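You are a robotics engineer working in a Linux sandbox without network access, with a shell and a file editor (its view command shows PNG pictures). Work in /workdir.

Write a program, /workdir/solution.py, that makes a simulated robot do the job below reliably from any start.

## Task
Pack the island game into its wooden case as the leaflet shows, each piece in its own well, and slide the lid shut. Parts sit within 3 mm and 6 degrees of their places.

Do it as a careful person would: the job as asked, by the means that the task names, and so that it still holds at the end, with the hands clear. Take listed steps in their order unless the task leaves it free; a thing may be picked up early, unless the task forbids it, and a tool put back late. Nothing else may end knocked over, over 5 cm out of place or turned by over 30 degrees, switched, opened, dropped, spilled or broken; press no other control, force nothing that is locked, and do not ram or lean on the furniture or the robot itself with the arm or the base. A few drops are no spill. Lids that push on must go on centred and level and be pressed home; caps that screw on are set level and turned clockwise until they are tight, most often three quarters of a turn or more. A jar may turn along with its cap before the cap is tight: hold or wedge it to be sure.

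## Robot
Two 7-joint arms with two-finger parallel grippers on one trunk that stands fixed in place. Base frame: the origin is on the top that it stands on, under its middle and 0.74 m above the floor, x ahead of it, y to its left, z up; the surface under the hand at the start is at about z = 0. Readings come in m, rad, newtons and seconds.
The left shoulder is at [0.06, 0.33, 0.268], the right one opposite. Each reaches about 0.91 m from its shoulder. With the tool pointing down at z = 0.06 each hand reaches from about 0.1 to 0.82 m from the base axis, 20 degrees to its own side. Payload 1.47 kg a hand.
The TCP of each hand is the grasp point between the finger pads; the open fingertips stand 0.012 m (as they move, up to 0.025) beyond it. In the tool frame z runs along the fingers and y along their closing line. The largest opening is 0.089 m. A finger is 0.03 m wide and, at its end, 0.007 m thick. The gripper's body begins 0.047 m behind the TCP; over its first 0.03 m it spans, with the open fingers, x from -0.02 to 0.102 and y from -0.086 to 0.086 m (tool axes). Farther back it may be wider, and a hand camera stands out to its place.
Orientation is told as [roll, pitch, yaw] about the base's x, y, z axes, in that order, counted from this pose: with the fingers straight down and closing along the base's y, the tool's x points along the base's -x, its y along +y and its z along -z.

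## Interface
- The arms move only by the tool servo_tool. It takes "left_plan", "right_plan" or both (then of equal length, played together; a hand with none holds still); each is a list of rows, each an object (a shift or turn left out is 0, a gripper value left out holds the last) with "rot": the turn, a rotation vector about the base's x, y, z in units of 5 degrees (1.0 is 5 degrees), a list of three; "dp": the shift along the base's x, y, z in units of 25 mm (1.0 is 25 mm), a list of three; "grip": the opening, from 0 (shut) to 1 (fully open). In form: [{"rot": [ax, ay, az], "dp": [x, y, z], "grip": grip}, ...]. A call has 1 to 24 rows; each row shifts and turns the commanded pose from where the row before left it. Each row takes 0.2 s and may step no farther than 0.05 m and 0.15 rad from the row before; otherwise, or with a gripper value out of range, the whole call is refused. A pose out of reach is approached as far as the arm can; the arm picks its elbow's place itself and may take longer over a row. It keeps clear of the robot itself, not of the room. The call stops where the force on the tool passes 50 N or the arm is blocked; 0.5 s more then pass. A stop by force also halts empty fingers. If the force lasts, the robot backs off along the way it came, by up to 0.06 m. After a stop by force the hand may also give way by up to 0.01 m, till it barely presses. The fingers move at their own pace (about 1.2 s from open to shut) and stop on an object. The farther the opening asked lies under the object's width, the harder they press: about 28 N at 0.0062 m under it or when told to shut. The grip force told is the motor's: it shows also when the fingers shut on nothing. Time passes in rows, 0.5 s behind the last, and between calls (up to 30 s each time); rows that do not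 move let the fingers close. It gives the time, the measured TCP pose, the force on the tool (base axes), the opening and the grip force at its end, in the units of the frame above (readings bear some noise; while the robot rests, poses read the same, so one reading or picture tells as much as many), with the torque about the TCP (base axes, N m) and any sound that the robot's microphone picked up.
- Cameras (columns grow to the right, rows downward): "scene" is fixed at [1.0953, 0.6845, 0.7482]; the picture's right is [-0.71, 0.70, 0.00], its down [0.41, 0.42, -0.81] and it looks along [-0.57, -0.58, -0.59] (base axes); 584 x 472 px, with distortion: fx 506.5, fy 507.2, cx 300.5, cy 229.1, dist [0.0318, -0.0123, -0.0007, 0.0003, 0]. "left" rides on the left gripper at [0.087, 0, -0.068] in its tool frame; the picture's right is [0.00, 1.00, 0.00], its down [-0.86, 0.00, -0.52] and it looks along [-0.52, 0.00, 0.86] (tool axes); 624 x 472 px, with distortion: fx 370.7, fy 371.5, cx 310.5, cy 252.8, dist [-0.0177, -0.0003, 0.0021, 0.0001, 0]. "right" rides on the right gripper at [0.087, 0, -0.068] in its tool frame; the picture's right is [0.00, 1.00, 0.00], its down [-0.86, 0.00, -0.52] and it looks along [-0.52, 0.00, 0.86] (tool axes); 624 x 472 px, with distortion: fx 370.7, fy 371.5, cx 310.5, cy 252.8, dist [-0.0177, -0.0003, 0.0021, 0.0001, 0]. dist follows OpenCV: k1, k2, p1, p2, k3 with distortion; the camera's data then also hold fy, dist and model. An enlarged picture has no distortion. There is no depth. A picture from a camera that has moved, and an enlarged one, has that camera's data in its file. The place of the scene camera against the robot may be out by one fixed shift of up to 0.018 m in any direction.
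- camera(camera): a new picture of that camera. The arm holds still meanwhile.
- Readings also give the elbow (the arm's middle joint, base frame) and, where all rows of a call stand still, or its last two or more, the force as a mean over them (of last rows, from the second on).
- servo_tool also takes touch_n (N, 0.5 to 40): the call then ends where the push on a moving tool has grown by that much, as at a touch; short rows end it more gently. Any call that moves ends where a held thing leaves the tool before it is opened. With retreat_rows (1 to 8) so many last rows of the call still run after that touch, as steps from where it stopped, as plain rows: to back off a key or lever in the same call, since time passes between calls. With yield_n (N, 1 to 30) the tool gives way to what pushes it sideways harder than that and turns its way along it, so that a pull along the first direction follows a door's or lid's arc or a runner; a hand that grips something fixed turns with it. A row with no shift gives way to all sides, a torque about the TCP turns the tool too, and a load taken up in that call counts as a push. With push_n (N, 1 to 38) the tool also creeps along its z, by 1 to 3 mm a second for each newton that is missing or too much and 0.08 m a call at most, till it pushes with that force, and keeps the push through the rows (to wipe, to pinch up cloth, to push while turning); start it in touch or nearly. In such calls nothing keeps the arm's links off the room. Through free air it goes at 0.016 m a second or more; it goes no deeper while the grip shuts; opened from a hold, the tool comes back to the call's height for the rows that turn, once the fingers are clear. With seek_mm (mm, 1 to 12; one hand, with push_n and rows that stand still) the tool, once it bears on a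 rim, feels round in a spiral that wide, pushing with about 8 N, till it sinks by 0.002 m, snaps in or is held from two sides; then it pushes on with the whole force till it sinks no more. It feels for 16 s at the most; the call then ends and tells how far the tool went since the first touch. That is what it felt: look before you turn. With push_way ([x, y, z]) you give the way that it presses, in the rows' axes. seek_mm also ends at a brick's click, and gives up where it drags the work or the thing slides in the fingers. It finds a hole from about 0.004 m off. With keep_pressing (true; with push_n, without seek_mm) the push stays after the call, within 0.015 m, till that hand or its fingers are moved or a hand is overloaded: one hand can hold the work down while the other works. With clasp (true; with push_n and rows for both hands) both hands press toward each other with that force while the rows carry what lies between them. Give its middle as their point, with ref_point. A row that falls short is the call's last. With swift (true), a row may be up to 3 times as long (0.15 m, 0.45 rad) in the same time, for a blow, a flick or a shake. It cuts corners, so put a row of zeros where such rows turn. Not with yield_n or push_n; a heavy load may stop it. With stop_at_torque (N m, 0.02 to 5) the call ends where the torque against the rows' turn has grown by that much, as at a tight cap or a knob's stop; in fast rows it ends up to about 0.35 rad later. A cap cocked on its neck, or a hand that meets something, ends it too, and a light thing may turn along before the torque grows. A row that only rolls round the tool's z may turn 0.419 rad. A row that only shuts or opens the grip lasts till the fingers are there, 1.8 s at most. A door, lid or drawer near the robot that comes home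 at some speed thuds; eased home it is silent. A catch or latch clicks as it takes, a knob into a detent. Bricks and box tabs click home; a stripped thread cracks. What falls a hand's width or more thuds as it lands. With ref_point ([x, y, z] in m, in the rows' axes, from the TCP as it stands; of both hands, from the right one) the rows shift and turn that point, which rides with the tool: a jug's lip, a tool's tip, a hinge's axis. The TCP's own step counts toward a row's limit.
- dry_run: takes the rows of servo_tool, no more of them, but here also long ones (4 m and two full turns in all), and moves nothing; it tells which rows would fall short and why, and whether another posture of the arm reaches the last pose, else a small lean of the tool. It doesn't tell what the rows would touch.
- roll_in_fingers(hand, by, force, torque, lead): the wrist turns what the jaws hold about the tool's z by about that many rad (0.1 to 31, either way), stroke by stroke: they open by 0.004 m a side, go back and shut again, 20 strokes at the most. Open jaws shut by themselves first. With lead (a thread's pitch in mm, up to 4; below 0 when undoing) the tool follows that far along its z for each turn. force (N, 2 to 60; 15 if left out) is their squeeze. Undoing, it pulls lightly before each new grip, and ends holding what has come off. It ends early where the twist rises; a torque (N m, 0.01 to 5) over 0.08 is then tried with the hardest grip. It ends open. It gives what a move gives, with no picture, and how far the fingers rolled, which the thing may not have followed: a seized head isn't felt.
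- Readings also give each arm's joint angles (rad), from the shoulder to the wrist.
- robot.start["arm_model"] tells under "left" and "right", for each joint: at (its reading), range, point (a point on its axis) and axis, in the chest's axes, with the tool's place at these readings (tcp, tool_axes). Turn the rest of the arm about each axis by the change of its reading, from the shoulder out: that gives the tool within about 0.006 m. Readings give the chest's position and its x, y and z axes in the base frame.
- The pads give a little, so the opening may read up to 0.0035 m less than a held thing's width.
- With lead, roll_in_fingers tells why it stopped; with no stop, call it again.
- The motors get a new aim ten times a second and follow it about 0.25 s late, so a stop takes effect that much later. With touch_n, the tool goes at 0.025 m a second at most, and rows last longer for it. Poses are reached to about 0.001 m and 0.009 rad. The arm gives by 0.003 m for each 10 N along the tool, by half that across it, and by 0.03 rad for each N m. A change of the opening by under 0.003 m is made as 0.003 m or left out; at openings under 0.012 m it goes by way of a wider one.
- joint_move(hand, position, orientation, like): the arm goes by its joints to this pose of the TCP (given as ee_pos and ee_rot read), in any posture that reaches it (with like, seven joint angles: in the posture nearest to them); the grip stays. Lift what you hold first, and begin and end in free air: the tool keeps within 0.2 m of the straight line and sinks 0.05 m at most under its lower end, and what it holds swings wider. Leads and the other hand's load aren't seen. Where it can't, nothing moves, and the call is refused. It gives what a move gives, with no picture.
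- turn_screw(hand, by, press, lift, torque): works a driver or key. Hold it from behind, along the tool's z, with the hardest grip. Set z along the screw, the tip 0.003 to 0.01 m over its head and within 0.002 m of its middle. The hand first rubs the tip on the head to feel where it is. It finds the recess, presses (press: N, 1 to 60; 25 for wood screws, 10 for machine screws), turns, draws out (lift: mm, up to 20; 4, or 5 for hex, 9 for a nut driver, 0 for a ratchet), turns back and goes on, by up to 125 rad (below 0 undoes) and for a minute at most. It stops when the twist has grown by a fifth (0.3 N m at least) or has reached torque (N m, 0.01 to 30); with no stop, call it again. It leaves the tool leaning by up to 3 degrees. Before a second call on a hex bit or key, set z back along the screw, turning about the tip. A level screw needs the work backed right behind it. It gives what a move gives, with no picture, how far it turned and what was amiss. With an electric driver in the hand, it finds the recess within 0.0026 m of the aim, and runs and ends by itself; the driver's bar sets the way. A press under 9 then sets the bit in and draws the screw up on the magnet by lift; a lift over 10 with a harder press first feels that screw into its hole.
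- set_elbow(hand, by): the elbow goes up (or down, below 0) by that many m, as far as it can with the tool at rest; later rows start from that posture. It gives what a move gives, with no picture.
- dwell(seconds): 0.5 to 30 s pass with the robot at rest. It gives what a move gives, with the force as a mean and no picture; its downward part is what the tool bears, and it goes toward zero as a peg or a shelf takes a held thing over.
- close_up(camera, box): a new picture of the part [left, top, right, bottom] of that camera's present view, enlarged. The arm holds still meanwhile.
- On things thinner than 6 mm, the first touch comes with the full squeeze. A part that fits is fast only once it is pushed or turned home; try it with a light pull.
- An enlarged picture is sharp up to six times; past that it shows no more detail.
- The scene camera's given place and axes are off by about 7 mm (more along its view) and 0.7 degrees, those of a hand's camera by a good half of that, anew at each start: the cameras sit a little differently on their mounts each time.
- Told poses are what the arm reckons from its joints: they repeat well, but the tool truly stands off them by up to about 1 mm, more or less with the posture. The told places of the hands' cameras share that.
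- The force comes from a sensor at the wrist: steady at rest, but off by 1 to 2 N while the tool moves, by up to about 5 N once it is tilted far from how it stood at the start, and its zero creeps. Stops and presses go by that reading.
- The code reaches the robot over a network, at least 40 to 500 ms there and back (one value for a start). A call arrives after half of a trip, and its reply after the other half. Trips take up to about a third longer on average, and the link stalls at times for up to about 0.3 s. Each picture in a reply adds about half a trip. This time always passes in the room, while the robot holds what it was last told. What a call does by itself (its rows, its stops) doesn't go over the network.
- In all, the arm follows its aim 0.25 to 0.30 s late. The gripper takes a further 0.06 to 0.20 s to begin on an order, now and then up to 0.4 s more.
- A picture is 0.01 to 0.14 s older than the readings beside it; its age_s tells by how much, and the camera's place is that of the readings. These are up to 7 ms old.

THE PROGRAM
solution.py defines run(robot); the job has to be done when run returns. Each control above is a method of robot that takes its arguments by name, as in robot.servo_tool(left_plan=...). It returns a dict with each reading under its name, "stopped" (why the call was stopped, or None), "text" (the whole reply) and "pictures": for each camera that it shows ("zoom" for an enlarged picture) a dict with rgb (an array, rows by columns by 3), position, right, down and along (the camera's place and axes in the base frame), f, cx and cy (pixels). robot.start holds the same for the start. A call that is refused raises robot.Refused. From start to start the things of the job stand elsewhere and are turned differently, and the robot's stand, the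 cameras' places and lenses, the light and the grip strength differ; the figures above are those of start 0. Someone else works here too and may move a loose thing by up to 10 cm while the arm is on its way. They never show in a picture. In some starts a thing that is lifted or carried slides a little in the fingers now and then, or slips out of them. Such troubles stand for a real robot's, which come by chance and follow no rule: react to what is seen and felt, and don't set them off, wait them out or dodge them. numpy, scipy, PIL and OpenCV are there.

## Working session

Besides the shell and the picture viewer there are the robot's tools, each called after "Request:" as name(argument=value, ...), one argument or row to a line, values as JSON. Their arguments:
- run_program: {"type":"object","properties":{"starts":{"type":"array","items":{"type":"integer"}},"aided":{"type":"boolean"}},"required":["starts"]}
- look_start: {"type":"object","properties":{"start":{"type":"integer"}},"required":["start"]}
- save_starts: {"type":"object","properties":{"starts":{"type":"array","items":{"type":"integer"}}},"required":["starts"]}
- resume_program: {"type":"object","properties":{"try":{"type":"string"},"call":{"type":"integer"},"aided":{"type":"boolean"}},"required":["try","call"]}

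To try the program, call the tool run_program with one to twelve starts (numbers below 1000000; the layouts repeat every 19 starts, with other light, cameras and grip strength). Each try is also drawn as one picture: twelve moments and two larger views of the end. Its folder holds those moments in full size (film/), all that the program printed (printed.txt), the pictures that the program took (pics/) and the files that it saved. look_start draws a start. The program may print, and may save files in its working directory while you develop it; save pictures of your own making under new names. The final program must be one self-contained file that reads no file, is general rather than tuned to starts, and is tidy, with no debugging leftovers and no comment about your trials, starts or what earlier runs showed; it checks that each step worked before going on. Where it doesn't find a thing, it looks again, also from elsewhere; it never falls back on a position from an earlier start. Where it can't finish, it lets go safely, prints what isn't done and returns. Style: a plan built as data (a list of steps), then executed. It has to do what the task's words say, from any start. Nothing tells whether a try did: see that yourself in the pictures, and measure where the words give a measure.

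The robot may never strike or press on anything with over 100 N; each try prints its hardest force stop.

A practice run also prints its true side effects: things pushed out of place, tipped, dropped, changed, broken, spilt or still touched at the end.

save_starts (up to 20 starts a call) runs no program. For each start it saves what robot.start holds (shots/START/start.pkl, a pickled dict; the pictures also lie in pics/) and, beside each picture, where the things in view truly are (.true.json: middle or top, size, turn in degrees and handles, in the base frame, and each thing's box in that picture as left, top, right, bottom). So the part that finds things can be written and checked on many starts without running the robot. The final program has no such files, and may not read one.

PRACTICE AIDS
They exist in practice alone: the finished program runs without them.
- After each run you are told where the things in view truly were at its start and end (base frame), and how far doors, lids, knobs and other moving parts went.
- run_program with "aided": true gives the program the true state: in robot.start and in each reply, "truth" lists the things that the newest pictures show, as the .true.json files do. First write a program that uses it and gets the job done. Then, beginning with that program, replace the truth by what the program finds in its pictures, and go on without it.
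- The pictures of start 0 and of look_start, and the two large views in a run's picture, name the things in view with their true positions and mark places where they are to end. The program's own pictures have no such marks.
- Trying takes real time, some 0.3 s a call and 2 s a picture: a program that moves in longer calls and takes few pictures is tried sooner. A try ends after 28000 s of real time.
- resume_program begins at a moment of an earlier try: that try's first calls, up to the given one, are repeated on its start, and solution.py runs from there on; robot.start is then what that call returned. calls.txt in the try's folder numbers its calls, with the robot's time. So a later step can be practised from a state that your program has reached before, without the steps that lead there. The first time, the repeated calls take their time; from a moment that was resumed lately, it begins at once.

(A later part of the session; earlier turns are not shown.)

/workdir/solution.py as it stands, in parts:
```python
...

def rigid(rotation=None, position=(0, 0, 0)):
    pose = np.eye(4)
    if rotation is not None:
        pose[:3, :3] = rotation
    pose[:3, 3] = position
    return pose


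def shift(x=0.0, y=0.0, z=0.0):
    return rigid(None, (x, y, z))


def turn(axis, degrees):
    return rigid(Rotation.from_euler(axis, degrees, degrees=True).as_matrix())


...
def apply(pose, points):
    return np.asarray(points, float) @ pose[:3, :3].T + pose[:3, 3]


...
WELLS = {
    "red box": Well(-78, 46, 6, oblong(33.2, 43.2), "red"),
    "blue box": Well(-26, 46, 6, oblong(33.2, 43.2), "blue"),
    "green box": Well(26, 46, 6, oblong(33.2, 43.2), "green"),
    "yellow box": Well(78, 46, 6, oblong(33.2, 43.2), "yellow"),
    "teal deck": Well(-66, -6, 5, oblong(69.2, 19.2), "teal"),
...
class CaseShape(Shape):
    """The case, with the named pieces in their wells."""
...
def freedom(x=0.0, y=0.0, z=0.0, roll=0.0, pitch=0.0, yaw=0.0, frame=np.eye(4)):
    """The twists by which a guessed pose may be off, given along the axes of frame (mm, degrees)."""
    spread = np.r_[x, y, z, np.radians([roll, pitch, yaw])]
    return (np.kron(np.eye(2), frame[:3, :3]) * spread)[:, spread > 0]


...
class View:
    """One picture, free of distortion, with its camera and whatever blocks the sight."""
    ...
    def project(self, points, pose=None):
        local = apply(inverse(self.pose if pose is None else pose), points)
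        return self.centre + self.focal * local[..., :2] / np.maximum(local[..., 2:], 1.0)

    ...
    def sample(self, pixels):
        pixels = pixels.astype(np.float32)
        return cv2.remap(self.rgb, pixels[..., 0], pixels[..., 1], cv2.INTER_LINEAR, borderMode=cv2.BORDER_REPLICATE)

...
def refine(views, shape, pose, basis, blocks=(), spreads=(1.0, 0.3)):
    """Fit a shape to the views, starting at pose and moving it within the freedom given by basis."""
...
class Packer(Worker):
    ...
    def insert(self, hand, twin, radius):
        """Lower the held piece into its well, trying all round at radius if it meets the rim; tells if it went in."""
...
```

Request:
run_program(
  starts=[400,401,402,403,404,405,406,407,408,409,410,411],
)

```text
start 400: the program ran to its end; ended at 555 s after 379 calls; force stops 0; side effects: none; picture: runs/032_start400/film.png
truly, at the start (base frame, m): game case middle [0.532, -0.003, 0.032], turned 88.0 degrees; player box middle [0.424, -0.283, 0.023], turned 90.0 degrees; player box middle [0.424, -0.413, 0.023], turned 90.0 degrees; player box middle [0.424, -0.218, 0.023], turned 90.0 degrees; player box middle [0.424, -0.348, 0.023], turned 90.0 degrees; card deck middle [0.509, -0.258, 0.027], turned 90.0 degrees; card deck middle [0.509, -0.373, 0.027], turned 90.0 degrees; sand timer middle [0.594, -0.38, 0.017], turned -180.0 degrees; game die middle [0.594, -0.282, 0.015], turned 90.0 degrees; game die middle [0.617, 0.293, 0.015], turned 89.0 degrees; coin pot middle [0.615, 0.213, 0.022], turned 89.0 degrees; lighthouse pawn middle [0.594, -0.217, 0.026], turned 90.0 degrees; sliding lid middle [0.475, 0.296, 0.028], turned 89.0 degrees; island game leaflet middle [0.202, -0.069,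 0.133], turned 90.0 degrees; island game tray middle [0.517, 0.295, 0.009], turned 89.0 degrees; island game tray middle [0.509, -0.313, 0.008], turned 90.0 degrees
truly, at the end (base frame, m): game case middle [0.532, -0.004, 0.032], turned 88.0 degrees; sliding lid middle [0.533, 0.0, 0.064], turned 88.0 degrees; island game tray middle [0.509, -0.313, 0.008], turned 90.0 degrees; island game tray middle [0.517, 0.295, 0.009], turned 89.0 degrees; green shorts middle [0.286, -0.612, 0.036], its own corners (two of the hem, then the upper outer ends) [[0.246, -0.66, 0.005], [0.356, -0.64, 0.005], [0.373, -0.663, 0.03], [0.243, -0.703, 0.009]], the middle of its top edge [0.371, -0.62, 0.049], 19% lying open; clothes basket middle [0.295, -0.61, 0.043], turned 90.0 degrees
Trying to put the lighthouse into its well: the lighthouse slipped out of the fingers.
The game is packed and the lid is shut.

start 401: the program ran to its end; ended at 621 s after 359 calls; force stops 0; side effects: none; picture: runs/032_start401/film.png
truly, at the start (base frame, m): game case middle [0.503, 0.124, 0.032], turned -5.0 degrees; player box middle [0.445, -0.173, 0.023], turned 83.0 degrees; player box middle [0.429, -0.302, 0.023], turned 83.0 degrees; player box middle [0.453, -0.109, 0.023], turned 83.0 degrees; player box middle [0.437, -0.238, 0.023], turned 83.0 degrees; card deck middle [0.533, -0.159, 0.027], turned 83.0 degrees; card deck middle [0.519, -0.273, 0.027], turned 83.0 degrees; sand timer middle [0.602, -0.291, 0.017], turned 173.0 degrees; game die middle [0.614, -0.194, 0.015], turned 83.0 degrees; game die middle [0.614, 0.445, 0.015], turned 90.0 degrees; coin pot middle [0.614, 0.365, 0.022], turned 90.0 degrees; lighthouse pawn middle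 [0.622, -0.13, 0.026], turned 83.0 degrees; sliding lid middle [0.472, 0.445, 0.028], turned 90.0 degrees; island game leaflet middle [0.217, 0.073, 0.133], turned 90.0 degrees; island game tray middle [0.526, -0.213, 0.008], turned 83.0 degrees; island game tray middle [0.514, 0.445, 0.009], turned 90.0 degrees
truly, at the end (base frame, m): game case middle [0.459, 0.082, 0.032], turned 90.0 degrees; sliding lid middle [0.46, 0.086, 0.064], turned 90.0 degrees; island game tray middle [0.514, 0.445, 0.009], turned 90.0 degrees; green shorts middle [0.286, -0.512, 0.036], its own corners (two of the hem, then the upper outer ends) [[0.246, -0.56, 0.005], [0.356, -0.54, 0.005], [0.373, -0.563, 0.03], [0.243, -0.603, 0.009]], the middle of its top edge [0.371, -0.52, 0.049], 19% lying open; clothes basket middle [0.295, -0.51, 0.043], turned 90.0 degrees; island game tray middle [0.526, -0.213, 0.008], turned 83.0 degrees
The game is packed and the lid is shut.

start 402: the program ran to its end; ended at 768 s after 453 calls; force stops 0; side effects: none; picture: runs/032_start402/film.png
truly, at the start (base frame, m): game case middle [0.566, -0.019, 0.032], turned 8.0 degrees; player box middle [0.43, -0.285, 0.023], turned 90.0 degrees; player box middle [0.43, -0.415, 0.023], turned 90.0 degrees; player box middle [0.43, -0.22, 0.023], turned 90.0 degrees; player box middle [0.43, -0.35, 0.023], turned 90.0 degrees; card deck middle [0.515, -0.26, 0.027], turned 90.0 degrees; card deck middle [0.515, -0.375, 0.027], turned 90.0 degrees; sand timer middle [0.6, -0.382, 0.017], turned -180.0 degrees; game die middle [0.6, -0.285, 0.015], turned 90.0 degrees; game die middle [0.601, 0.294, 0.015], turned 88.0 degrees; coin pot middle [0.598, 0.214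, 0.022], turned 88.0 degrees; lighthouse pawn middle [0.6, -0.22, 0.026], turned 90.0 degrees; sliding lid middle [0.472, 0.237, 0.027], turned 90.0 degrees; island game tray middle [0.501, 0.297, 0.009], turned 88.0 degrees; island game leaflet middle [0.235, 0.007, 0.133], turned 91.0 degrees; island game tray middle [0.515, -0.315, 0.008], turned 90.0 degrees
truly, at the end (base frame, m): game case middle [0.479, -0.014, 0.032], turned 90.0 degrees; sliding lid middle [0.478, -0.01, 0.064], turned 90.0 degrees; island game tray middle [0.515, -0.315, 0.008], turned 90.0 degrees; island game tray middle [0.501, 0.297, 0.009], turned 88.0 degrees; green shorts middle [0.286, -0.612, 0.036], its own corners (two of the hem, then the upper outer ends) [[0.246, -0.66, 0.005], [0.356, -0.64, 0.005], [0.373, -0.663, 0.03], [0.243, -0.703, 0.009]], the middle of its top edge [0.371, -0.62, 0.049], 19% lying open; clothes basket middle [0.295, -0.61, 0.043], turned 90.0 degrees
Trying to put the lighthouse into its well: the lighthouse has slid too far in the fingers.
Trying to put the coin pot into its well: the coin pot slipped out of the fingers.
The game is packed and the lid is shut.

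start 403: the program ran to its end; ended at 560 s after 368 calls; force stops 0; side effects: none; picture: runs/032_start403/film.png
truly, at the start (base frame, m): game case middle [0.491, 0.098, 0.032], turned 89.0 degrees; player box middle [0.43, -0.185, 0.023], turned 90.0 degrees; player box middle [0.43, -0.315, 0.023], turned 90.0 degrees; player box middle [0.43, -0.12, 0.023], turned 90.0 degrees; player box middle [0.43, -0.25, 0.023], turned 90.0 degrees; card deck middle [0.515, -0.16, 0.027], turned 90.0 degrees; card deck middle [0.515, -0.275, 0.027], turned 90.0 degrees; sand timer middle [0.6, -0.282, 0.017], turned -180.0 degrees; game die middle [0.6, -0.185, 0.015], turned 90.0 degrees; game die middle [0.619, 0.455, 0.015], turned 97.0 degrees; coin pot middle [0.628, 0.376, 0.022], turned 97.0 degrees; lighthouse pawn middle [0.6, -0.12, 0.026], turned 90.0 degrees; sliding lid middle [0.44, 0.556, 0.027], turned -133.0 degrees; island game tray middle [0.515, -0.215, 0.008], turned 90.0 degrees; island game leaflet middle [0.201, -0.038, 0.133], turned 90.0 degrees
truly, at the end (base frame, m): game case middle [0.48, 0.062, 0.032], turned 90.0 degrees; sliding lid middle [0.481, 0.066, 0.064], turned 90.0 degrees; island game tray middle [0.519, 0.444, 0.009], turned 97.0 degrees; green shorts middle [0.286, -0.512, 0.036], its own corners (two of the hem, then the upper outer ends) [[0.246, -0.56, 0.005], [0.356, -0.54, 0.005], [0.373, -0.563, 0.03], [0.243, -0.603, 0.009]], the middle of its top edge [0.371, -0.52, 0.049], 19% lying open; clothes basket middle [0.295, -0.51, 0.043], turned 90.0 degrees; island game tray middle [0.515, -0.215, 0.008], turned 90.0 degrees
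The game is packed and the lid is shut.

start 404: the program ran to its end; ended at 648 s after 375 calls; force stops 0; side effects: none; picture: runs/032_start404/film.png
truly, at the start (base frame, m): game case middle [0.527, -0.02, 0.032], turned -17.0 degrees; player box middle [0.446, -0.288, 0.023], turned 90.0 degrees; player box middle [0.445, -0.418, 0.023], turned 90.0 degrees; player box middle [0.446, -0.223, 0.023], turned 90.0 degrees; player box middle [0.445, -0.353, 0.023], turned 90.0 degrees; card deck middle [0.531, -0.263, 0.027], turned 90.0 degrees; card deck middle [0.53, -0.378, 0.027], turned 90.0 degrees; sand timer middle [0.615, -0.385, 0.017], turned 180.0 degrees; game die middle [0.616, -0.288, 0.015], turned 90.0 degrees; game die middle [0.605, 0.305, 0.015], turned 93.0 degrees; coin pot middle [0.61, 0.225, 0.022], turned 93.0 degrees; lighthouse pawn middle [0.616, -0.223, 0.026], turned 90.0 degrees; sliding lid middle [0.42, 0.351, 0.027], turned 37.0 degrees; island game leaflet middle [0.203, -0.02, 0.133], turned 93.0 degrees; island game tray middle [0.505, 0.299, 0.009], turned 93.0 degrees; island game tray middle [0.531, -0.318, 0.008], turned 90.0 degrees
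truly, at the end (base frame, m): game case middle [0.479, -0.002, 0.032], turned 89.0 degrees; sliding lid middle [0.479, 0.002, 0.064], turned 89.0 degrees; island game tray middle [0.531, -0.318, 0.008], turned 90.0 degrees; island game tray middle [0.505, 0.299, 0.009], turned 93.0 degrees; green shorts middle [0.286, -0.612, 0.036], its own corners (two of the hem, then the upper outer ends) [[0.246, -0.66, 0.005], [0.356, -0.641, 0.005], [0.373, -0.663, 0.03], [0.243, -0.703, 0.009]], the middle of its top edge [0.371, -0.62, 0.049], 19% lying open; clothes basket middle [0.295, -0.61, 0.043], turned 90.0 degrees
The game is packed and the lid is shut.

start 405: the program ran to its end; ended at 529 s after 356 calls; force stops 0; side effects: none; picture: runs/032_start405/film.png
truly, at the start (base frame, m): game case middle [0.524, 0.038, 0.032], turned 16.0 degrees; player box middle [0.43, -0.235, 0.023], turned 90.0 degrees; player box middle [0.43, -0.365, 0.023], turned 90.0 degrees; player box middle [0.43, -0.17, 0.023], turned 90.0 degrees; player box middle [0.43, -0.3, 0.023], turned 90.0 degrees; card deck middle [0.515, -0.21, 0.027], turned 90.0 degrees; card deck middle [0.515, -0.325, 0.027], turned 90.0 degrees; sand timer middle [0.6, -0.332, 0.017], turned -180.0 degrees; game die middle [0.6, -0.235, 0.015], turned 90.0 degrees; game die middle [0.62, 0.372, 0.015], turned 86.0 degrees; coin pot middle [0.615, 0.292, 0.022], turned 86.0 degrees; lighthouse pawn middle [0.6, -0.17, 0.026], turned 90.0 degrees; sliding lid middle [0.44, 0.456, 0.028], turned 72.0 degrees; island game tray middle [0.52, 0.378, 0.009], turned 86.0 degrees; island game leaflet middle [0.227, -0.019, 0.133], turned 90.0 degrees; island game tray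 middle [0.515, -0.265, 0.008], turned 90.0 degrees
truly, at the end (base frame, m): game case middle [0.479, 0.012, 0.032], turned 90.0 degrees; sliding lid middle [0.479, 0.016, 0.064], turned 90.0 degrees; island game tray middle [0.52, 0.378, 0.009], turned 86.0 degrees; green shorts middle [0.286, -0.562, 0.036], its own corners (two of the hem, then the upper outer ends) [[0.246, -0.61, 0.005], [0.356, -0.59, 0.005], [0.373, -0.613, 0.03], [0.243, -0.653, 0.009]], the middle of its top edge [0.371, -0.57, 0.049], 19% lying open; island game tray middle [0.515, -0.265, 0.008], turned 90.0 degrees; clothes basket middle [0.295, -0.56, 0.043], turned 90.0 degrees
The game is packed and the lid is shut.

start 406: the program ran to its end; ended at 554 s after 382 calls; force stops 0; side effects: none; picture: runs/032_start406/film.png
truly, at the start (base frame, m): game case middle [0.431, 0.041, 0.032], turned -176.0 degrees; player box middle [0.387, -0.275, 0.023], turned 86.0 degrees; player box middle [0.377, -0.404, 0.023], turned 86.0 degrees; player box middle [0.392, -0.21, 0.023], turned 86.0 degrees; player box middle [0.382, -0.34, 0.023], turned 86.0 degrees; card deck middle [0.474, -0.256, 0.027], turned 86.0 degrees; card deck middle [0.465, -0.371, 0.027], turned 86.0 degrees; sand timer middle [0.549, -0.385, 0.017], turned 176.0 degrees; game die middle [0.556, -0.288, 0.015], turned 86.0 degrees; game die middle [0.565, 0.33, 0.015], turned 94.0 degrees; coin pot middle [0.571, 0.25, 0.022], turned 94.0 degrees; lighthouse pawn middle [0.561, -0.223, 0.026], turned 86.0 degrees; sliding lid middle [0.378, 0.411, 0.027], turned 4.0 degrees; island game leaflet middle [0.173, 0.014, 0.133], turned 87.0 degrees; island game tray middle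 [0.466, 0.323, 0.009], turned 94.0 degrees; island game tray middle [0.469, -0.311, 0.008], turned 86.0 degrees
truly, at the end (base frame, m): game case middle [0.476, -0.002, 0.032], turned 90.0 degrees; sliding lid middle [0.476, 0.002, 0.064], turned 90.0 degrees; island game tray middle [0.466, 0.323, 0.009], turned 94.0 degrees; island game tray middle [0.469, -0.311, 0.008], turned 86.0 degrees; clothes basket middle [0.245, -0.61, 0.043], turned 90.0 degrees; green shorts middle [0.236, -0.612, 0.036], its own corners (two of the hem, then the upper outer ends) [[0.196, -0.66, 0.005], [0.306, -0.641, 0.005], [0.323, -0.663, 0.03], [0.193, -0.703, 0.009]], the middle of its top edge [0.321, -0.62, 0.049], 19% lying open
The game is packed and the lid is shut.

start 407: the program ran to its end; ended at 541 s after 384 calls; force stops 0; side effects: none; picture: runs/032_start407/film.png
truly, at the start (base frame, m): game case middle [0.554, 0.123, 0.032], turned 2.0 degrees; player box middle [0.427, -0.193, 0.023], turned 93.0 degrees; player box middle [0.433, -0.323, 0.023], turned 93.0 degrees; player box middle [0.424, -0.128, 0.023], turned 93.0 degrees; player box middle [0.43, -0.258, 0.023], turned 93.0 degrees; card deck middle [0.511, -0.164, 0.027], turned 93.0 degrees; card deck middle [0.516, -0.279, 0.027], turned 93.0 degrees; sand timer middle [0.602, -0.282, 0.017], turned -177.0 degrees; game die middle [0.597, -0.185, 0.015], turned 93.0 degrees; game die middle [0.616, 0.398, 0.015], turned 94.0 degrees; coin pot middle [0.622, 0.318, 0.022], turned 94.0 degrees; lighthouse pawn middle [0.594, -0.12, 0.026], turned 93.0 degrees; sliding lid middle [0.441, 0.425, 0.028], turned 93.0 degrees; island game leaflet middle [0.222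, -0.022, 0.133], turned 86.0 degrees; island game tray middle [0.517, 0.391, 0.009], turned 94.0 degrees; island game tray middle [0.513, -0.219, 0.008], turned 93.0 degrees
truly, at the end (base frame, m): game case middle [0.48, 0.06, 0.032], turned 90.0 degrees; sliding lid middle [0.48, 0.064, 0.064], turned 90.0 degrees; island game tray middle [0.517, 0.391, 0.009], turned 94.0 degrees; green shorts middle [0.286, -0.512, 0.036], its own corners (two of the hem, then the upper outer ends) [[0.246, -0.56, 0.005], [0.356, -0.541, 0.005], [0.373, -0.563, 0.03], [0.243, -0.603, 0.009]], the middle of its top edge [0.371, -0.52, 0.049], 19% lying open; clothes basket middle [0.295, -0.51, 0.043], turned 90.0 degrees; island game tray middle [0.513, -0.219, 0.008], turned 93.0 degrees
Trying to check the right camera against the case: the case has moved.
Trying to check the right camera against the case: the views of the right camera do not agree.
The game is packed and the lid is shut.

start 408: the program ran to its end; ended at 579 s after 366 calls; force stops 0; side effects: none; picture: runs/032_start408/film.png
truly, at the start (base frame, m): game case middle [0.433, -0.058, 0.032], turned -78.0 degrees; player box middle [0.367, -0.339, 0.023], turned 92.0 degrees; player box middle [0.371, -0.469, 0.023], turned 92.0 degrees; player box middle [0.365, -0.274, 0.023], turned 92.0 degrees; player box middle [0.369, -0.404, 0.023], turned 92.0 degrees; card deck middle [0.451, -0.312, 0.027], turned 92.0 degrees; card deck middle [0.455, -0.427, 0.027], turned 92.0 degrees; sand timer middle [0.54, -0.432, 0.017], turned -178.0 degrees; game die middle [0.537, -0.334, 0.015], turned 92.0 degrees; game die middle [0.568, 0.285, 0.015], turned 87.0 degrees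; coin pot middle [0.564, 0.205, 0.022], turned 87.0 degrees; lighthouse pawn middle [0.535, -0.269, 0.026], turned 92.0 degrees; sliding lid middle [0.347, 0.363, 0.027], turned 26.0 degrees; island game tray middle [0.468, 0.291, 0.009], turned 87.0 degrees; island game tray middle [0.453, -0.367, 0.008], turned 92.0 degrees; island game leaflet middle [0.183, -0.026, 0.133], turned 91.0 degrees
truly, at the end (base frame, m): game case middle [0.48, 0.001, 0.032], turned 90.0 degrees; sliding lid middle [0.48, 0.005, 0.064], turned 90.0 degrees; island game tray middle [0.453, -0.367, 0.008], turned 92.0 degrees; island game tray middle [0.468, 0.291, 0.009], turned 87.0 degrees; clothes basket middle [0.245, -0.66, 0.043], turned 90.0 degrees; green shorts middle [0.236, -0.662, 0.036], its own corners (two of the hem, then the upper outer ends) [[0.196, -0.71, 0.005], [0.306, -0.69, 0.005], [0.323, -0.713, 0.03], [0.193, -0.753, 0.009]], the middle of its top edge [0.321, -0.67, 0.049], 19% lying open
The game is packed and the lid is shut.

start 409: the program ran to its end; ended at 538 s after 370 calls; force stops 0; side effects: none; picture: runs/032_start409/film.png
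truly, at the start (base frame, m): game case middle [0.506, -0.045, 0.032], turned -167.0 degrees; player box middle [0.43, -0.285, 0.023], turned 90.0 degrees; player box middle [0.43, -0.415, 0.023], turned 90.0 degrees; player box middle [0.43, -0.22, 0.023], turned 90.0 degrees; player box middle [0.43, -0.35, 0.023], turned 90.0 degrees; card deck middle [0.515, -0.26, 0.027], turned 90.0 degrees; card deck middle [0.515, -0.375, 0.027], turned 90.0 degrees; sand timer middle [0.6, -0.382, 0.017], turned -180.0 degrees; game die middle [0.6, -0.285, 0.015], turned 90.0 degrees; game die middle [0.607, 0.303, 0.015], turned 88.0 degrees; coin pot middle [0.604, 0.223, 0.022], turned 88.0 degrees; lighthouse pawn middle [0.6, -0.22, 0.026], turned 90.0 degrees; sliding lid middle [0.465, 0.309, 0.028], turned 88.0 degrees; island game tray middle [0.515, -0.315, 0.008], turned 90.0 degrees; island game tray middle [0.507, 0.307, 0.009], turned 88.0 degrees; island game leaflet middle [0.204, -0.025, 0.133], turned 94.0 degrees
truly, at the end (base frame, m): game case middle [0.48, 0.0, 0.032], turned 90.0 degrees; sliding lid middle [0.48, 0.004, 0.064], turned 90.0 degrees; island game tray middle [0.515, -0.315, 0.008], turned 90.0 degrees; island game tray middle [0.507, 0.307, 0.009], turned 88.0 degrees; green shorts middle [0.286, -0.612, 0.036], its own corners (two of the hem, then the upper outer ends) [[0.246, -0.66, 0.005], [0.356, -0.64, 0.005], [0.373, -0.663, 0.03], [0.243, -0.703, 0.009]], the middle of its top edge [0.371, -0.62, 0.049], 19% lying open; clothes basket middle [0.295, -0.61, 0.043], turned 90.0 degrees
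The game is packed and the lid is shut.

start 410: the program ran to its end; ended at 663 s after 378 calls; force stops 0; side effects: none; picture: runs/032_start410/film.png
truly, at the start (base frame, m): game case middle [0.541, -0.002, 0.032], turned -82.0 degrees; player box middle [0.43, -0.285, 0.023], turned 90.0 degrees; player box middle [0.43, -0.415, 0.023], turned 90.0 degrees; player box middle [0.43, -0.22, 0.023], turned 90.0 degrees; player box middle [0.43, -0.35, 0.023], turned 90.0 degrees; card deck middle [0.515, -0.26, 0.027], turned 90.0 degrees; card deck middle [0.515, -0.375, 0.027], turned 90.0 degrees; sand timer middle [0.6, -0.382, 0.017], turned -180.0 degrees; game die middle [0.6, -0.285, 0.015], turned 90.0 degrees; game die middle [0.607, 0.316, 0.015], turned 90.0 degrees; coin pot middle [0.606, 0.236, 0.022], turned 90.0 degrees; lighthouse pawn middle [0.6, -0.22, 0.026], turned 90.0 degrees; sliding lid middle [0.413, 0.383, 0.027], turned 28.0 degrees; island game tray middle [0.507, 0.316, 0.009], turned 90.0 degrees; island game leaflet middle [0.201, 0.002, 0.133], turned 89.0 degrees; island game tray middle [0.515, -0.315, 0.008], turned 90.0 degrees
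truly, at the end (base frame, m): game case middle [0.479, 0.001, 0.032], turned 91.0 degrees; sliding lid middle [0.478, 0.005, 0.064], turned 91.0 degrees; island game tray middle [0.507, 0.316, 0.009], turned 90.0 degrees; island game tray middle [0.515, -0.315, 0.008], turned 90.0 degrees; green shorts middle [0.286, -0.612, 0.036], its own corners (two of the hem, then the upper outer ends) [[0.246, -0.66, 0.005], [0.356, -0.64, 0.005], [0.373, -0.663, 0.03], [0.243, -0.703, 0.009]], the middle of its top edge [0.371, -0.62, 0.049], 19% lying open; clothes basket middle [0.295, -0.61, 0.043], turned 90.0 degrees
The game is packed and the lid is shut.

start 411: the program ran to its end; ended at 554 s after 370 calls; force stops 0; side effects: none; picture: runs/032_start411/film.png
truly, at the start (base frame, m): game case middle [0.52, -0.01, 0.032], turned 103.0 degrees; player box middle [0.43, -0.285, 0.023], turned 90.0 degrees; player box middle [0.43, -0.415, 0.023], turned 90.0 degrees; player box middle [0.43, -0.22, 0.023], turned 90.0 degrees; player box middle [0.43, -0.35, 0.023], turned 90.0 degrees; card deck middle [0.515, -0.26, 0.027], turned 90.0 degrees; card deck middle [0.515, -0.375, 0.027], turned 90.0 degrees; sand timer middle [0.6, -0.382, 0.017], turned -180.0 degrees; game die middle [0.6, -0.285, 0.015], turned 90.0 degrees; game die middle [0.625, 0.328, 0.015], turned 92.0 degrees; coin pot middle [0.628, 0.248, 0.022], turned 92.0 degrees; lighthouse pawn middle [0.6, -0.22, 0.026], turned 90.0 degrees; sliding lid middle [0.459, 0.43, 0.027], turned -22.0 degrees; island game leaflet middle [0.237, -0.079, 0.133], turned 94.0 degrees; island game tray middle [0.515, -0.315, 0.008], turned 90.0 degrees; island game tray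 middle [0.525, 0.324, 0.009], turned 92.0 degrees
truly, at the end (base frame, m): game case middle [0.52, -0.01, 0.032], turned 103.0 degrees; sliding lid middle [0.52, -0.006, 0.064], turned 103.0 degrees; island game tray middle [0.525, 0.324, 0.009], turned 92.0 degrees; island game tray middle [0.515, -0.315, 0.008], turned 90.0 degrees; green shorts middle [0.286, -0.612, 0.036], its own corners (two of the hem, then the upper outer ends) [[0.246, -0.66, 0.005], [0.356, -0.64, 0.005], [0.373, -0.663, 0.03], [0.243, -0.703, 0.009]], the middle of its top edge [0.371, -0.62, 0.049], 19% lying open; clothes basket middle [0.295, -0.61, 0.043], turned 90.0 degrees
Trying to put the red box into its well: the red box has moved.
The game is packed and the lid is shut.
```

```bash
cd /workdir && cat dev/chk.py; ls runs | tail -12; d=$(ls -d runs/*_start400); ls $d $d/pics | head -40; tail -60 $d/calls.txt | cut -c1-200
```

```text
from vt import *
import re
ims=[]
for d in sorted(glob.glob('runs/%s*'%sys.argv[1])):
    V,start,calls=runviews(d); L=open(d+'/log.txt').read()
    m=re.findall(r'shows_seated second die \[V(\d+) V(\d+)\]',L)
    if not m: print(d,'no review'); continue
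    v=V[int(m[-1][0])]; C=v.snap['poses']['case']
    u,w=np.meshgrid(np.arange(-125,125,.5),np.arange(95,-95,-.5))
    im=np.ascontiguousarray(v.sample(v.project(apply(C,np.stack([u,w,u*0+35],-1)))).clip(0,255).astype('u1')[:,:,::-1])
    cv2.putText(im,d[5:],(5,16),0,.55,(0,255,0),2); ims.append(im)
while len(ims)%4: ims.append(ims[0]*0)
cv2.imwrite('dev/m.png',cv2.resize(np.vstack([np.hstack(ims[i:i+4]) for i in range(0,len(ims),4)]),None,fx=.8,fy=.8,interpolation=cv2.INTER_AREA))
032_start400
032_start401
032_start402
032_start403
032_start404
032_start405
032_start406
032_start407
032_start408
032_start409
032_start410
032_start411
runs/032_start400:
calls.txt
film
film.png
pics
printed.txt
solution.py

runs/032_start400/pics:
000_left.json
000_left.png
000_right.json
000_right.png
000_scene.json
000_scene.png
004_right.json
004_right.png
006_right.json
006_right.png
009_right.json
009_right.png
011_right.json
011_right.png
014_right.json
014_right.png
016_right.json
016_right.png
018_right.json
018_right.png
021_right.json
021_right.png
024_right.json
024_right.png
027_left.json
027_left.png
030_left.json
030_left.png
032_left.json
032_left.png
035_left.json
320 488.8 s joint_move
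321 488.9 s camera
322 491.3 s joint_move
323 491.3 s camera
324 495.8 s joint_move
325 498.1 s servo_tool
326 498.2 s camera
327 499.1 s servo_tool
328 501.1 s servo_tool
329 502.5 s servo_tool
330 502.6 s camera
331 504.1 s servo_tool
332 504.2 s camera
333 507.1 s servo_tool
334 507.2 s camera
335 508.2 s joint_move
336 508.3 s camera
337 509.4 s joint_move
338 509.5 s camera
339 510.4 s joint_move
340 510.5 s camera
341 514.8 s joint_move
342 514.9 s camera
343 515.0 s camera
344 516.8 s servo_tool
345 516.8 s camera
346 516.9 s camera
347 518.4 s servo_tool
348 519.5 s servo_tool
349 520.7 s servo_tool
350 523.1 s servo_tool
351 523.2 s camera
352 523.3 s camera
353 525.6 s joint_move
354 525.6 s camera
355 525.7 s camera
356 528.7 s servo_tool
357 528.8 s camera
358 528.9 s camera
359 531.9 s servo_tool
360 532.0 s camera
361 532.1 s camera
362 535.1 s servo_tool
363 535.1 s camera
364 535.2 s camera
365 537.6 s servo_tool
366 537.7 s camera
367 537.8 s camera
368 539.6 s servo_tool
369 539.7 s camera
370 539.8 s camera
371 541.4 s servo_tool
372 542.3 s servo_tool
373 546.2 s joint_move
374 548.4 s joint_move
375 550.2 s servo_tool
376 550.2 s camera
377 552.1 s joint_move
378 552.2 s camera
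379 554.8 s joint_move
```

```bash
cd /workdir
cat runs/032_start400/pics/027_left.json; echo
cat > dev/chk2.py <<'E'
import sys,glob,json,cv2,numpy as np
sys.path.insert(0,'.')
from solution import *
from PIL import Image
def load(f):
    p=json.load(open(f)); p['rgb']=np.array(Image.open(f[:-4]+'png').convert('RGB')); return p
ims=[]
for d in sorted(glob.glob('runs/%s*'%sys.argv[1])):
    c=[]
    for f in sorted(glob.glob(d+'/pics/*_left.json')):
        p=json.load(open(f)); a=np.array(p['along'])
        slant=np.degrees(np.arccos(-a[2])); pt=1000*np.array(p['position'])+250*a
        if abs(pt[2]-30)<3 and abs(slant-25)<1.0 : c.append((f,pt))
    print(d,[f[-13:-10] for f,_ in c])
    if not c: continue
    views=[View(load(f)) for f,_ in c[-2:]]; pt=c[-1][1]
    shape=CaseShape(list(WELLS))
    v=views[0]
    fit=max((refine([v],shape,shift(pt[0],pt[1])@turn('z',y),freedom(6,6,6,2,2,4)) for y in (82,90,98,104)),key=merit)
    C=fit.pose
    u,w=np.meshgrid(np.arange(-125,125,.5),np.arange(95,-95,-.5))
    im=np.ascontiguousarray(v.sample(v.project(apply(C,np.stack([u,w,u*0+35],-1)))).clip(0,255).astype('u1')[:,:,::-1])
    cv2.putText(im,d[5:],(5,16),0,.55,(0,255,0),2); ims.append(im)
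while len(ims)%4: ims.append(ims[0]*0)
cv2.imwrite('dev/m.png',cv2.resize(np.vstack([np.hstack(ims[i:i+4]) for i in range(0,len(ims),4)]),None,fx=.9,fy=.9,interpolation=cv2.INTER_AREA))
E
python3 dev/chk2.py 032
```

```text
{"position": [0.5328, -0.1515, 0.2716], "right": [-1.0, 0.0009, 0.0033], "down": [0.0023, 0.8988, 0.4383], "along": [-0.0026, 0.4383, -0.8988], "f": 370.7, "cx": 310.5, "cy": 252.8, "fy": 371.5, "dist": [-0.0177, -0.0003, 0.0021, 0.0001, 0], "model": "radial", "age_s": 0.052}
runs/032_start400 ['357', '359']
runs/032_start401 ['334', '336']
runs/032_start402 ['436', '438']
runs/032_start403 ['336', '338']
runs/032_start404 ['346', '349']
runs/032_start405 ['329', '332']
runs/032_start406 ['351', '353']
runs/032_start407 ['359', '361']
runs/032_start408 ['338', '341']
runs/032_start409 ['346', '349']
runs/032_start410 ['354', '356']
runs/032_start411 ['337', '339']
```

View /workdir/dev/m.png

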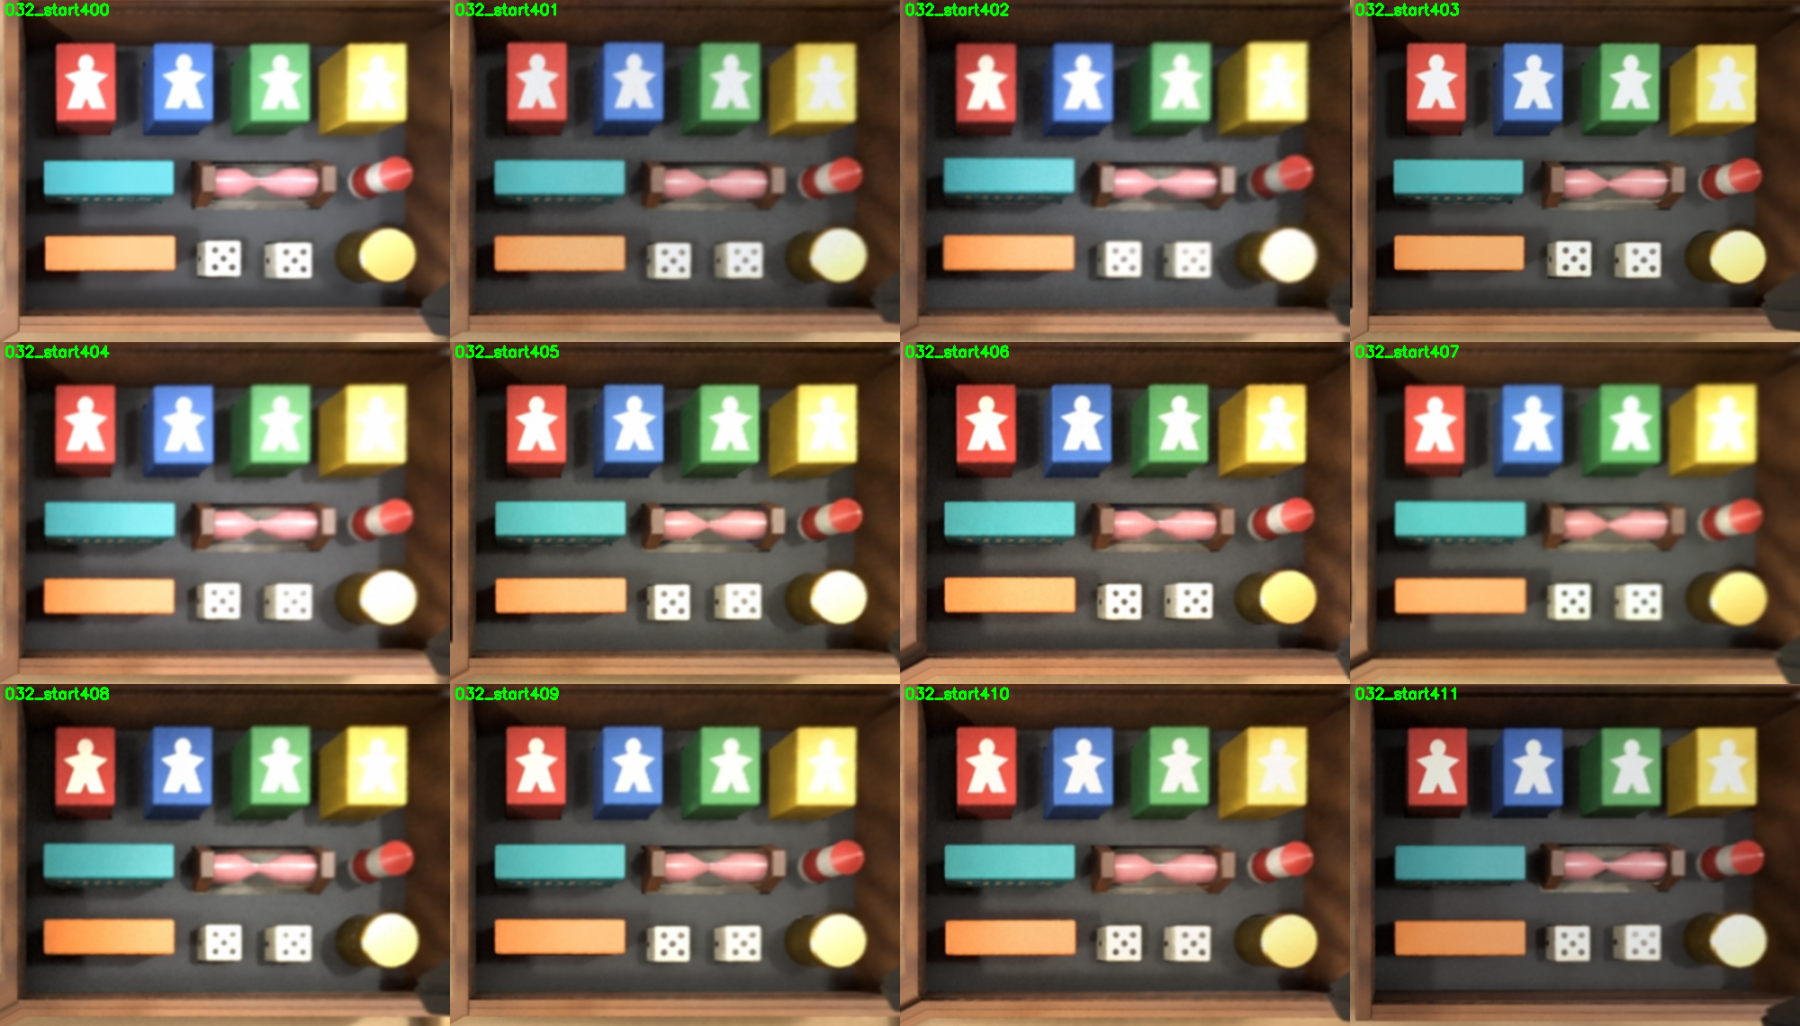

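```bash
cd /workdir
cat > solution.py <<'E'
def run(robot):
    reply = robot.camera(camera="left")
    for thing in reply["truth"]:
        print(thing)
E
for s in 400 402; do echo == $s; n=$(wc -l < runs/032_start$s/calls.txt); awk '{printf "%s:%s ", $1, substr($4,1,1)}' runs/032_start$s/calls.txt | tr ' ' '\n' | tail -85 | tr '\n' ' '; echo; done
```

```text
== 400
295:s 296:s 297:s 298:c 299:s 300:s 301:j 302:c 303:s 304:s 305:s 306:s 307:s 308:s 309:c 310:j 311:j 312:c 313:j 314:j 315:c 316:j 317:c 318:j 319:c 320:j 321:c 322:j 323:c 324:j 325:s 326:c 327:s 328:s 329:s 330:c 331:s 332:c 333:s 334:c 335:j 336:c 337:j 338:c 339:j 340:c 341:j 342:c 343:c 344:s 345:c 346:c 347:s 348:s 349:s 350:s 351:c 352:c 353:j 354:c 355:c 356:s 357:c 358:c 359:s 360:c 361:c 362:s 363:c 364:c 365:s 366:c 367:c 368:s 369:c 370:c 371:s 372:s 373:j 374:j 375:s 376:c 377:j 378:c 379:j 
== 402
369:s 370:s 371:s 372:c 373:s 374:s 375:j 376:c 377:s 378:s 379:s 380:s 381:s 382:s 383:c 384:j 385:j 386:c 387:j 388:j 389:c 390:j 391:c 392:j 393:c 394:j 395:c 396:j 397:c 398:j 399:s 400:c 401:s 402:s 403:s 404:c 405:s 406:c 407:s 408:c 409:j 410:c 411:j 412:c 413:j 414:c 415:j 416:c 417:c 418:s 419:c 420:c 421:s 422:s 423:s 424:s 425:c 426:c 427:j 428:c 429:c 430:s 431:c 432:c 433:s 434:c 435:c 436:s 437:c 438:c 439:s 440:c 441:c 442:s 443:c 444:c 445:s 446:s 447:j 448:j 449:s 450:c 451:j 452:c 453:j 
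```

View /workdir/runs/032_start402/film.png

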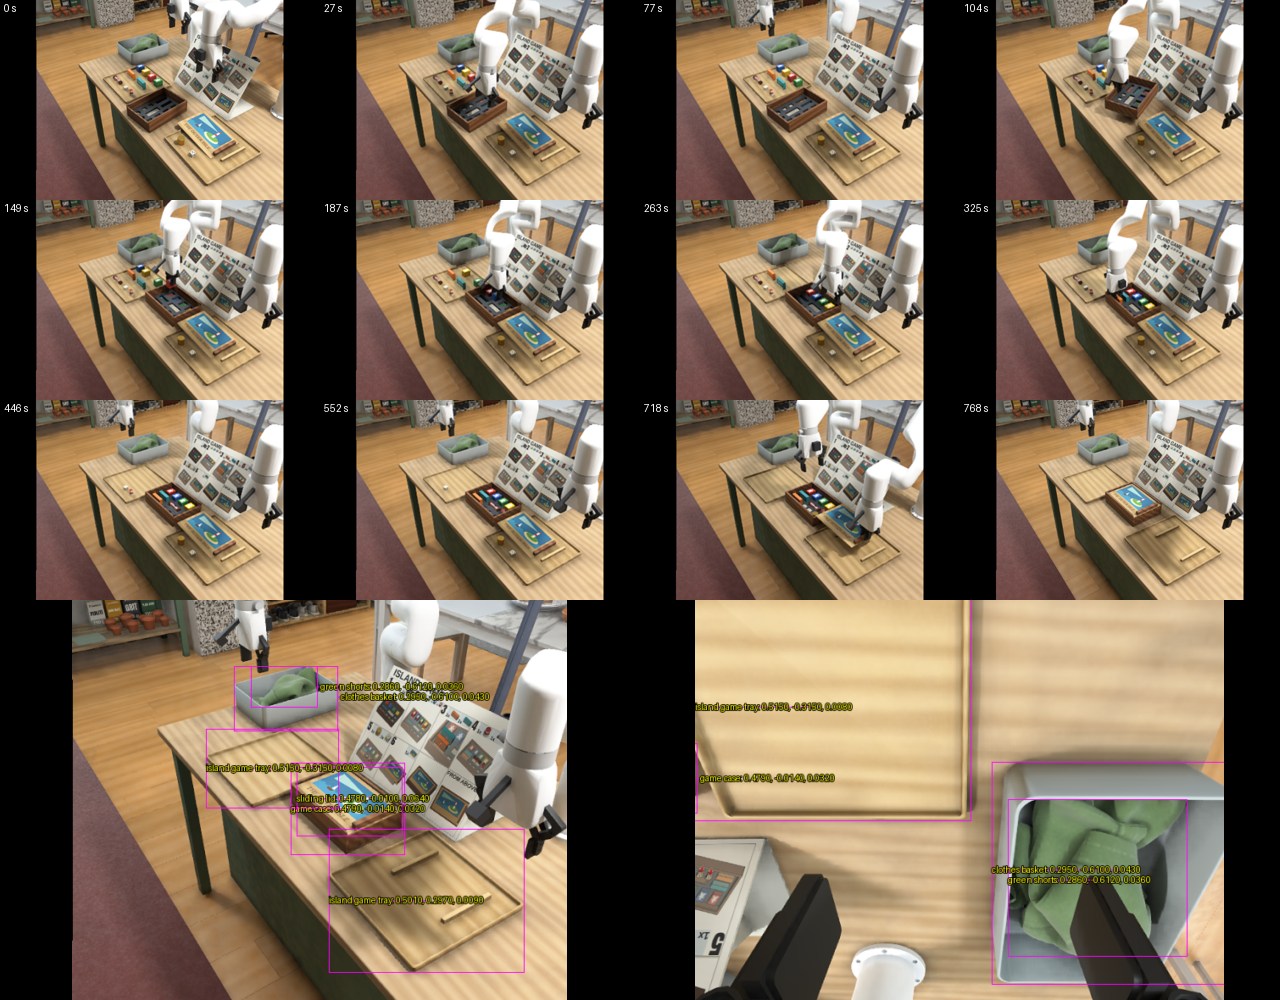

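Request:
resume_program(
  try="032_start402",
  call=386,
  aided=true,
)

```text
start 402: the program ran to its end; ended at 667 s after 1 calls; force stops 0; side effects: none; picture: runs/033_start402/film.png
truly, at the start (base frame, m): game case middle [0.566, -0.019, 0.032], turned 8.0 degrees; player box middle [0.43, -0.285, 0.023], turned 90.0 degrees; player box middle [0.43, -0.415, 0.023], turned 90.0 degrees; player box middle [0.43, -0.22, 0.023], turned 90.0 degrees; player box middle [0.43, -0.35, 0.023], turned 90.0 degrees; card deck middle [0.515, -0.26, 0.027], turned 90.0 degrees; card deck middle [0.515, -0.375, 0.027], turned 90.0 degrees; sand timer middle [0.6, -0.382, 0.017], turned -180.0 degrees; game die middle [0.6, -0.285, 0.015], turned 90.0 degrees; game die middle [0.601, 0.294, 0.015], turned 88.0 degrees; coin pot middle [0.598, 0.214, 0.022], turned 88.0 degrees; lighthouse pawn middle [0.6, -0.22, 0.026], turned 90.0 degrees; sliding lid middle [0.472, 0.237, 0.027], turned 90.0 degrees; island game tray middle [0.501, 0.297, 0.009], turned 88.0 degrees; island game leaflet middle [0.235, 0.007, 0.133], turned 91.0 degrees; island game tray middle [0.515, -0.315, 0.008], turned 90.0 degrees
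truly, at the end (base frame, m): game case middle [0.479, -0.014, 0.032], turned 90.0 degrees; player box middle [0.434, -0.092, 0.025], turned 90.0 degrees; player box middle [0.433, -0.04, 0.025], turned 90.0 degrees; player box middle [0.433, 0.012, 0.025], turned 90.0 degrees; player box middle [0.432, 0.064, 0.025], turned 90.0 degrees; card deck middle [0.485, -0.08, 0.028], turned 90.0 degrees; card deck middle [0.525, -0.08, 0.028], turned 90.0 degrees; sand timer middle [0.484, 0.01, 0.023], turned -180.0 degrees; game die middle [0.528, -0.013, 0.023], turned 90.0 degrees; game die middle [0.528, 0.026, 0.023], turned 90.0 degrees; coin pot middle [0.526, 0.072, 0.026], turned 86.0 degrees; lighthouse pawn middle [0.481, 0.075, 0.03], turned 86.0 degrees; sliding lid middle [0.472, 0.237, 0.027], turned 90.0 degrees; island game leaflet middle [0.235, 0.007, 0.133], turned 91.0 degrees; island game tray middle [0.501, 0.297, 0.009], turned 88.0 degrees; island game tray middle [0.515, -0.315, 0.008], turned 90.0 degrees
{'name': 'game case', 'centre': [0.479, -0.014, 0.032], 'size': [0.24, 0.17, 0.064], 'yaw': 90.0, 'tilt': 0, 'foot_top_z': [0.0, 0.064]}
{'name': 'player box', 'centre': [0.434, -0.092, 0.025], 'size': [0.032, 0.042, 0.036], 'yaw': 90.0, 'tilt': 0, 'foot_top_z': [0.007, 0.043]}
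{'name': 'player box', 'centre': [0.433, -0.04, 0.025], 'size': [0.032, 0.042, 0.036], 'yaw': 90.0, 'tilt': 0, 'foot_top_z': [0.007, 0.043]}
{'name': 'player box', 'centre': [0.433, 0.012, 0.025], 'size': [0.032, 0.042, 0.036], 'yaw': 90.0, 'tilt': 0, 'foot_top_z': [0.007, 0.043]}
{'name': 'player box', 'centre': [0.432, 0.064, 0.025], 'size': [0.032, 0.042, 0.036], 'yaw': 90.0, 'tilt': 0, 'foot_top_z': [0.007, 0.043]}
{'name': 'card deck', 'centre': [0.485, -0.08, 0.028], 'size': [0.068, 0.018, 0.044], 'yaw': 90.0, 'tilt': 0, 'foot_top_z': [0.006, 0.05]}
{'name': 'card deck', 'centre': [0.525, -0.08, 0.028], 'size': [0.068, 0.018, 0.044], 'yaw': 90.0, 'tilt': 0, 'foot_top_z': [0.006, 0.05]}
{'name': 'sand timer', 'centre': [0.484, 0.01, 0.023], 'size': [0.028, 0.024, 0.075], 'yaw': -180.0, 'tilt': 90, 'foot_top_z': [0.011, 0.035]}
{'name': 'game die', 'centre': [0.528, -0.013, 0.023], 'size': [0.02, 0.02, 0.02], 'yaw': 90.0, 'tilt': 0, 'foot_top_z': [0.013, 0.033]}
{'name': 'game die', 'centre': [0.528, 0.026, 0.023], 'size': [0.02, 0.02, 0.02], 'yaw': 90.0, 'tilt': 0, 'foot_top_z': [0.013, 0.033]}
{'name': 'coin pot', 'centre': [0.526, 0.072, 0.026], 'size': [0.03, 0.03, 0.033], 'yaw': 86.0, 'tilt': 0, 'foot_top_z': [0.009, 0.042]}
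{'name': 'lighthouse pawn', 'centre': [0.481, 0.075, 0.03], 'size': [0.02, 0.02, 0.041], 'yaw': 86.0, 'tilt': 0, 'foot_top_z': [0.009, 0.05]}
{'name': 'sliding lid', 'centre': [0.472, 0.237, 0.027], 'size': [0.231, 0.161, 0.021], 'yaw': 90.0, 'tilt': 6, 'foot_top_z': [0.005, 0.049]}
{'name': 'island game leaflet', 'centre': [0.235, 0.007, 0.133], 'size': [0.42, 0.193, 0.265], 'yaw': 91.0, 'tilt': 0, 'foot_top_z': [0.0, 0.265]}
{'name': 'island game tray', 'centre': [0.501, 0.297, 0.009], 'size': [0.29, 0.29, 0.017], 'yaw': 88.0, 'tilt': 0, 'foot_top_z': [0.0, 0.017]}
{'name': 'island game tray', 'centre': [0.515, -0.315, 0.008], 'size': [0.29, 0.29, 0.016], 'yaw': 90.0, 'tilt': 0, 'foot_top_z': [0.0, 0.016]}
```

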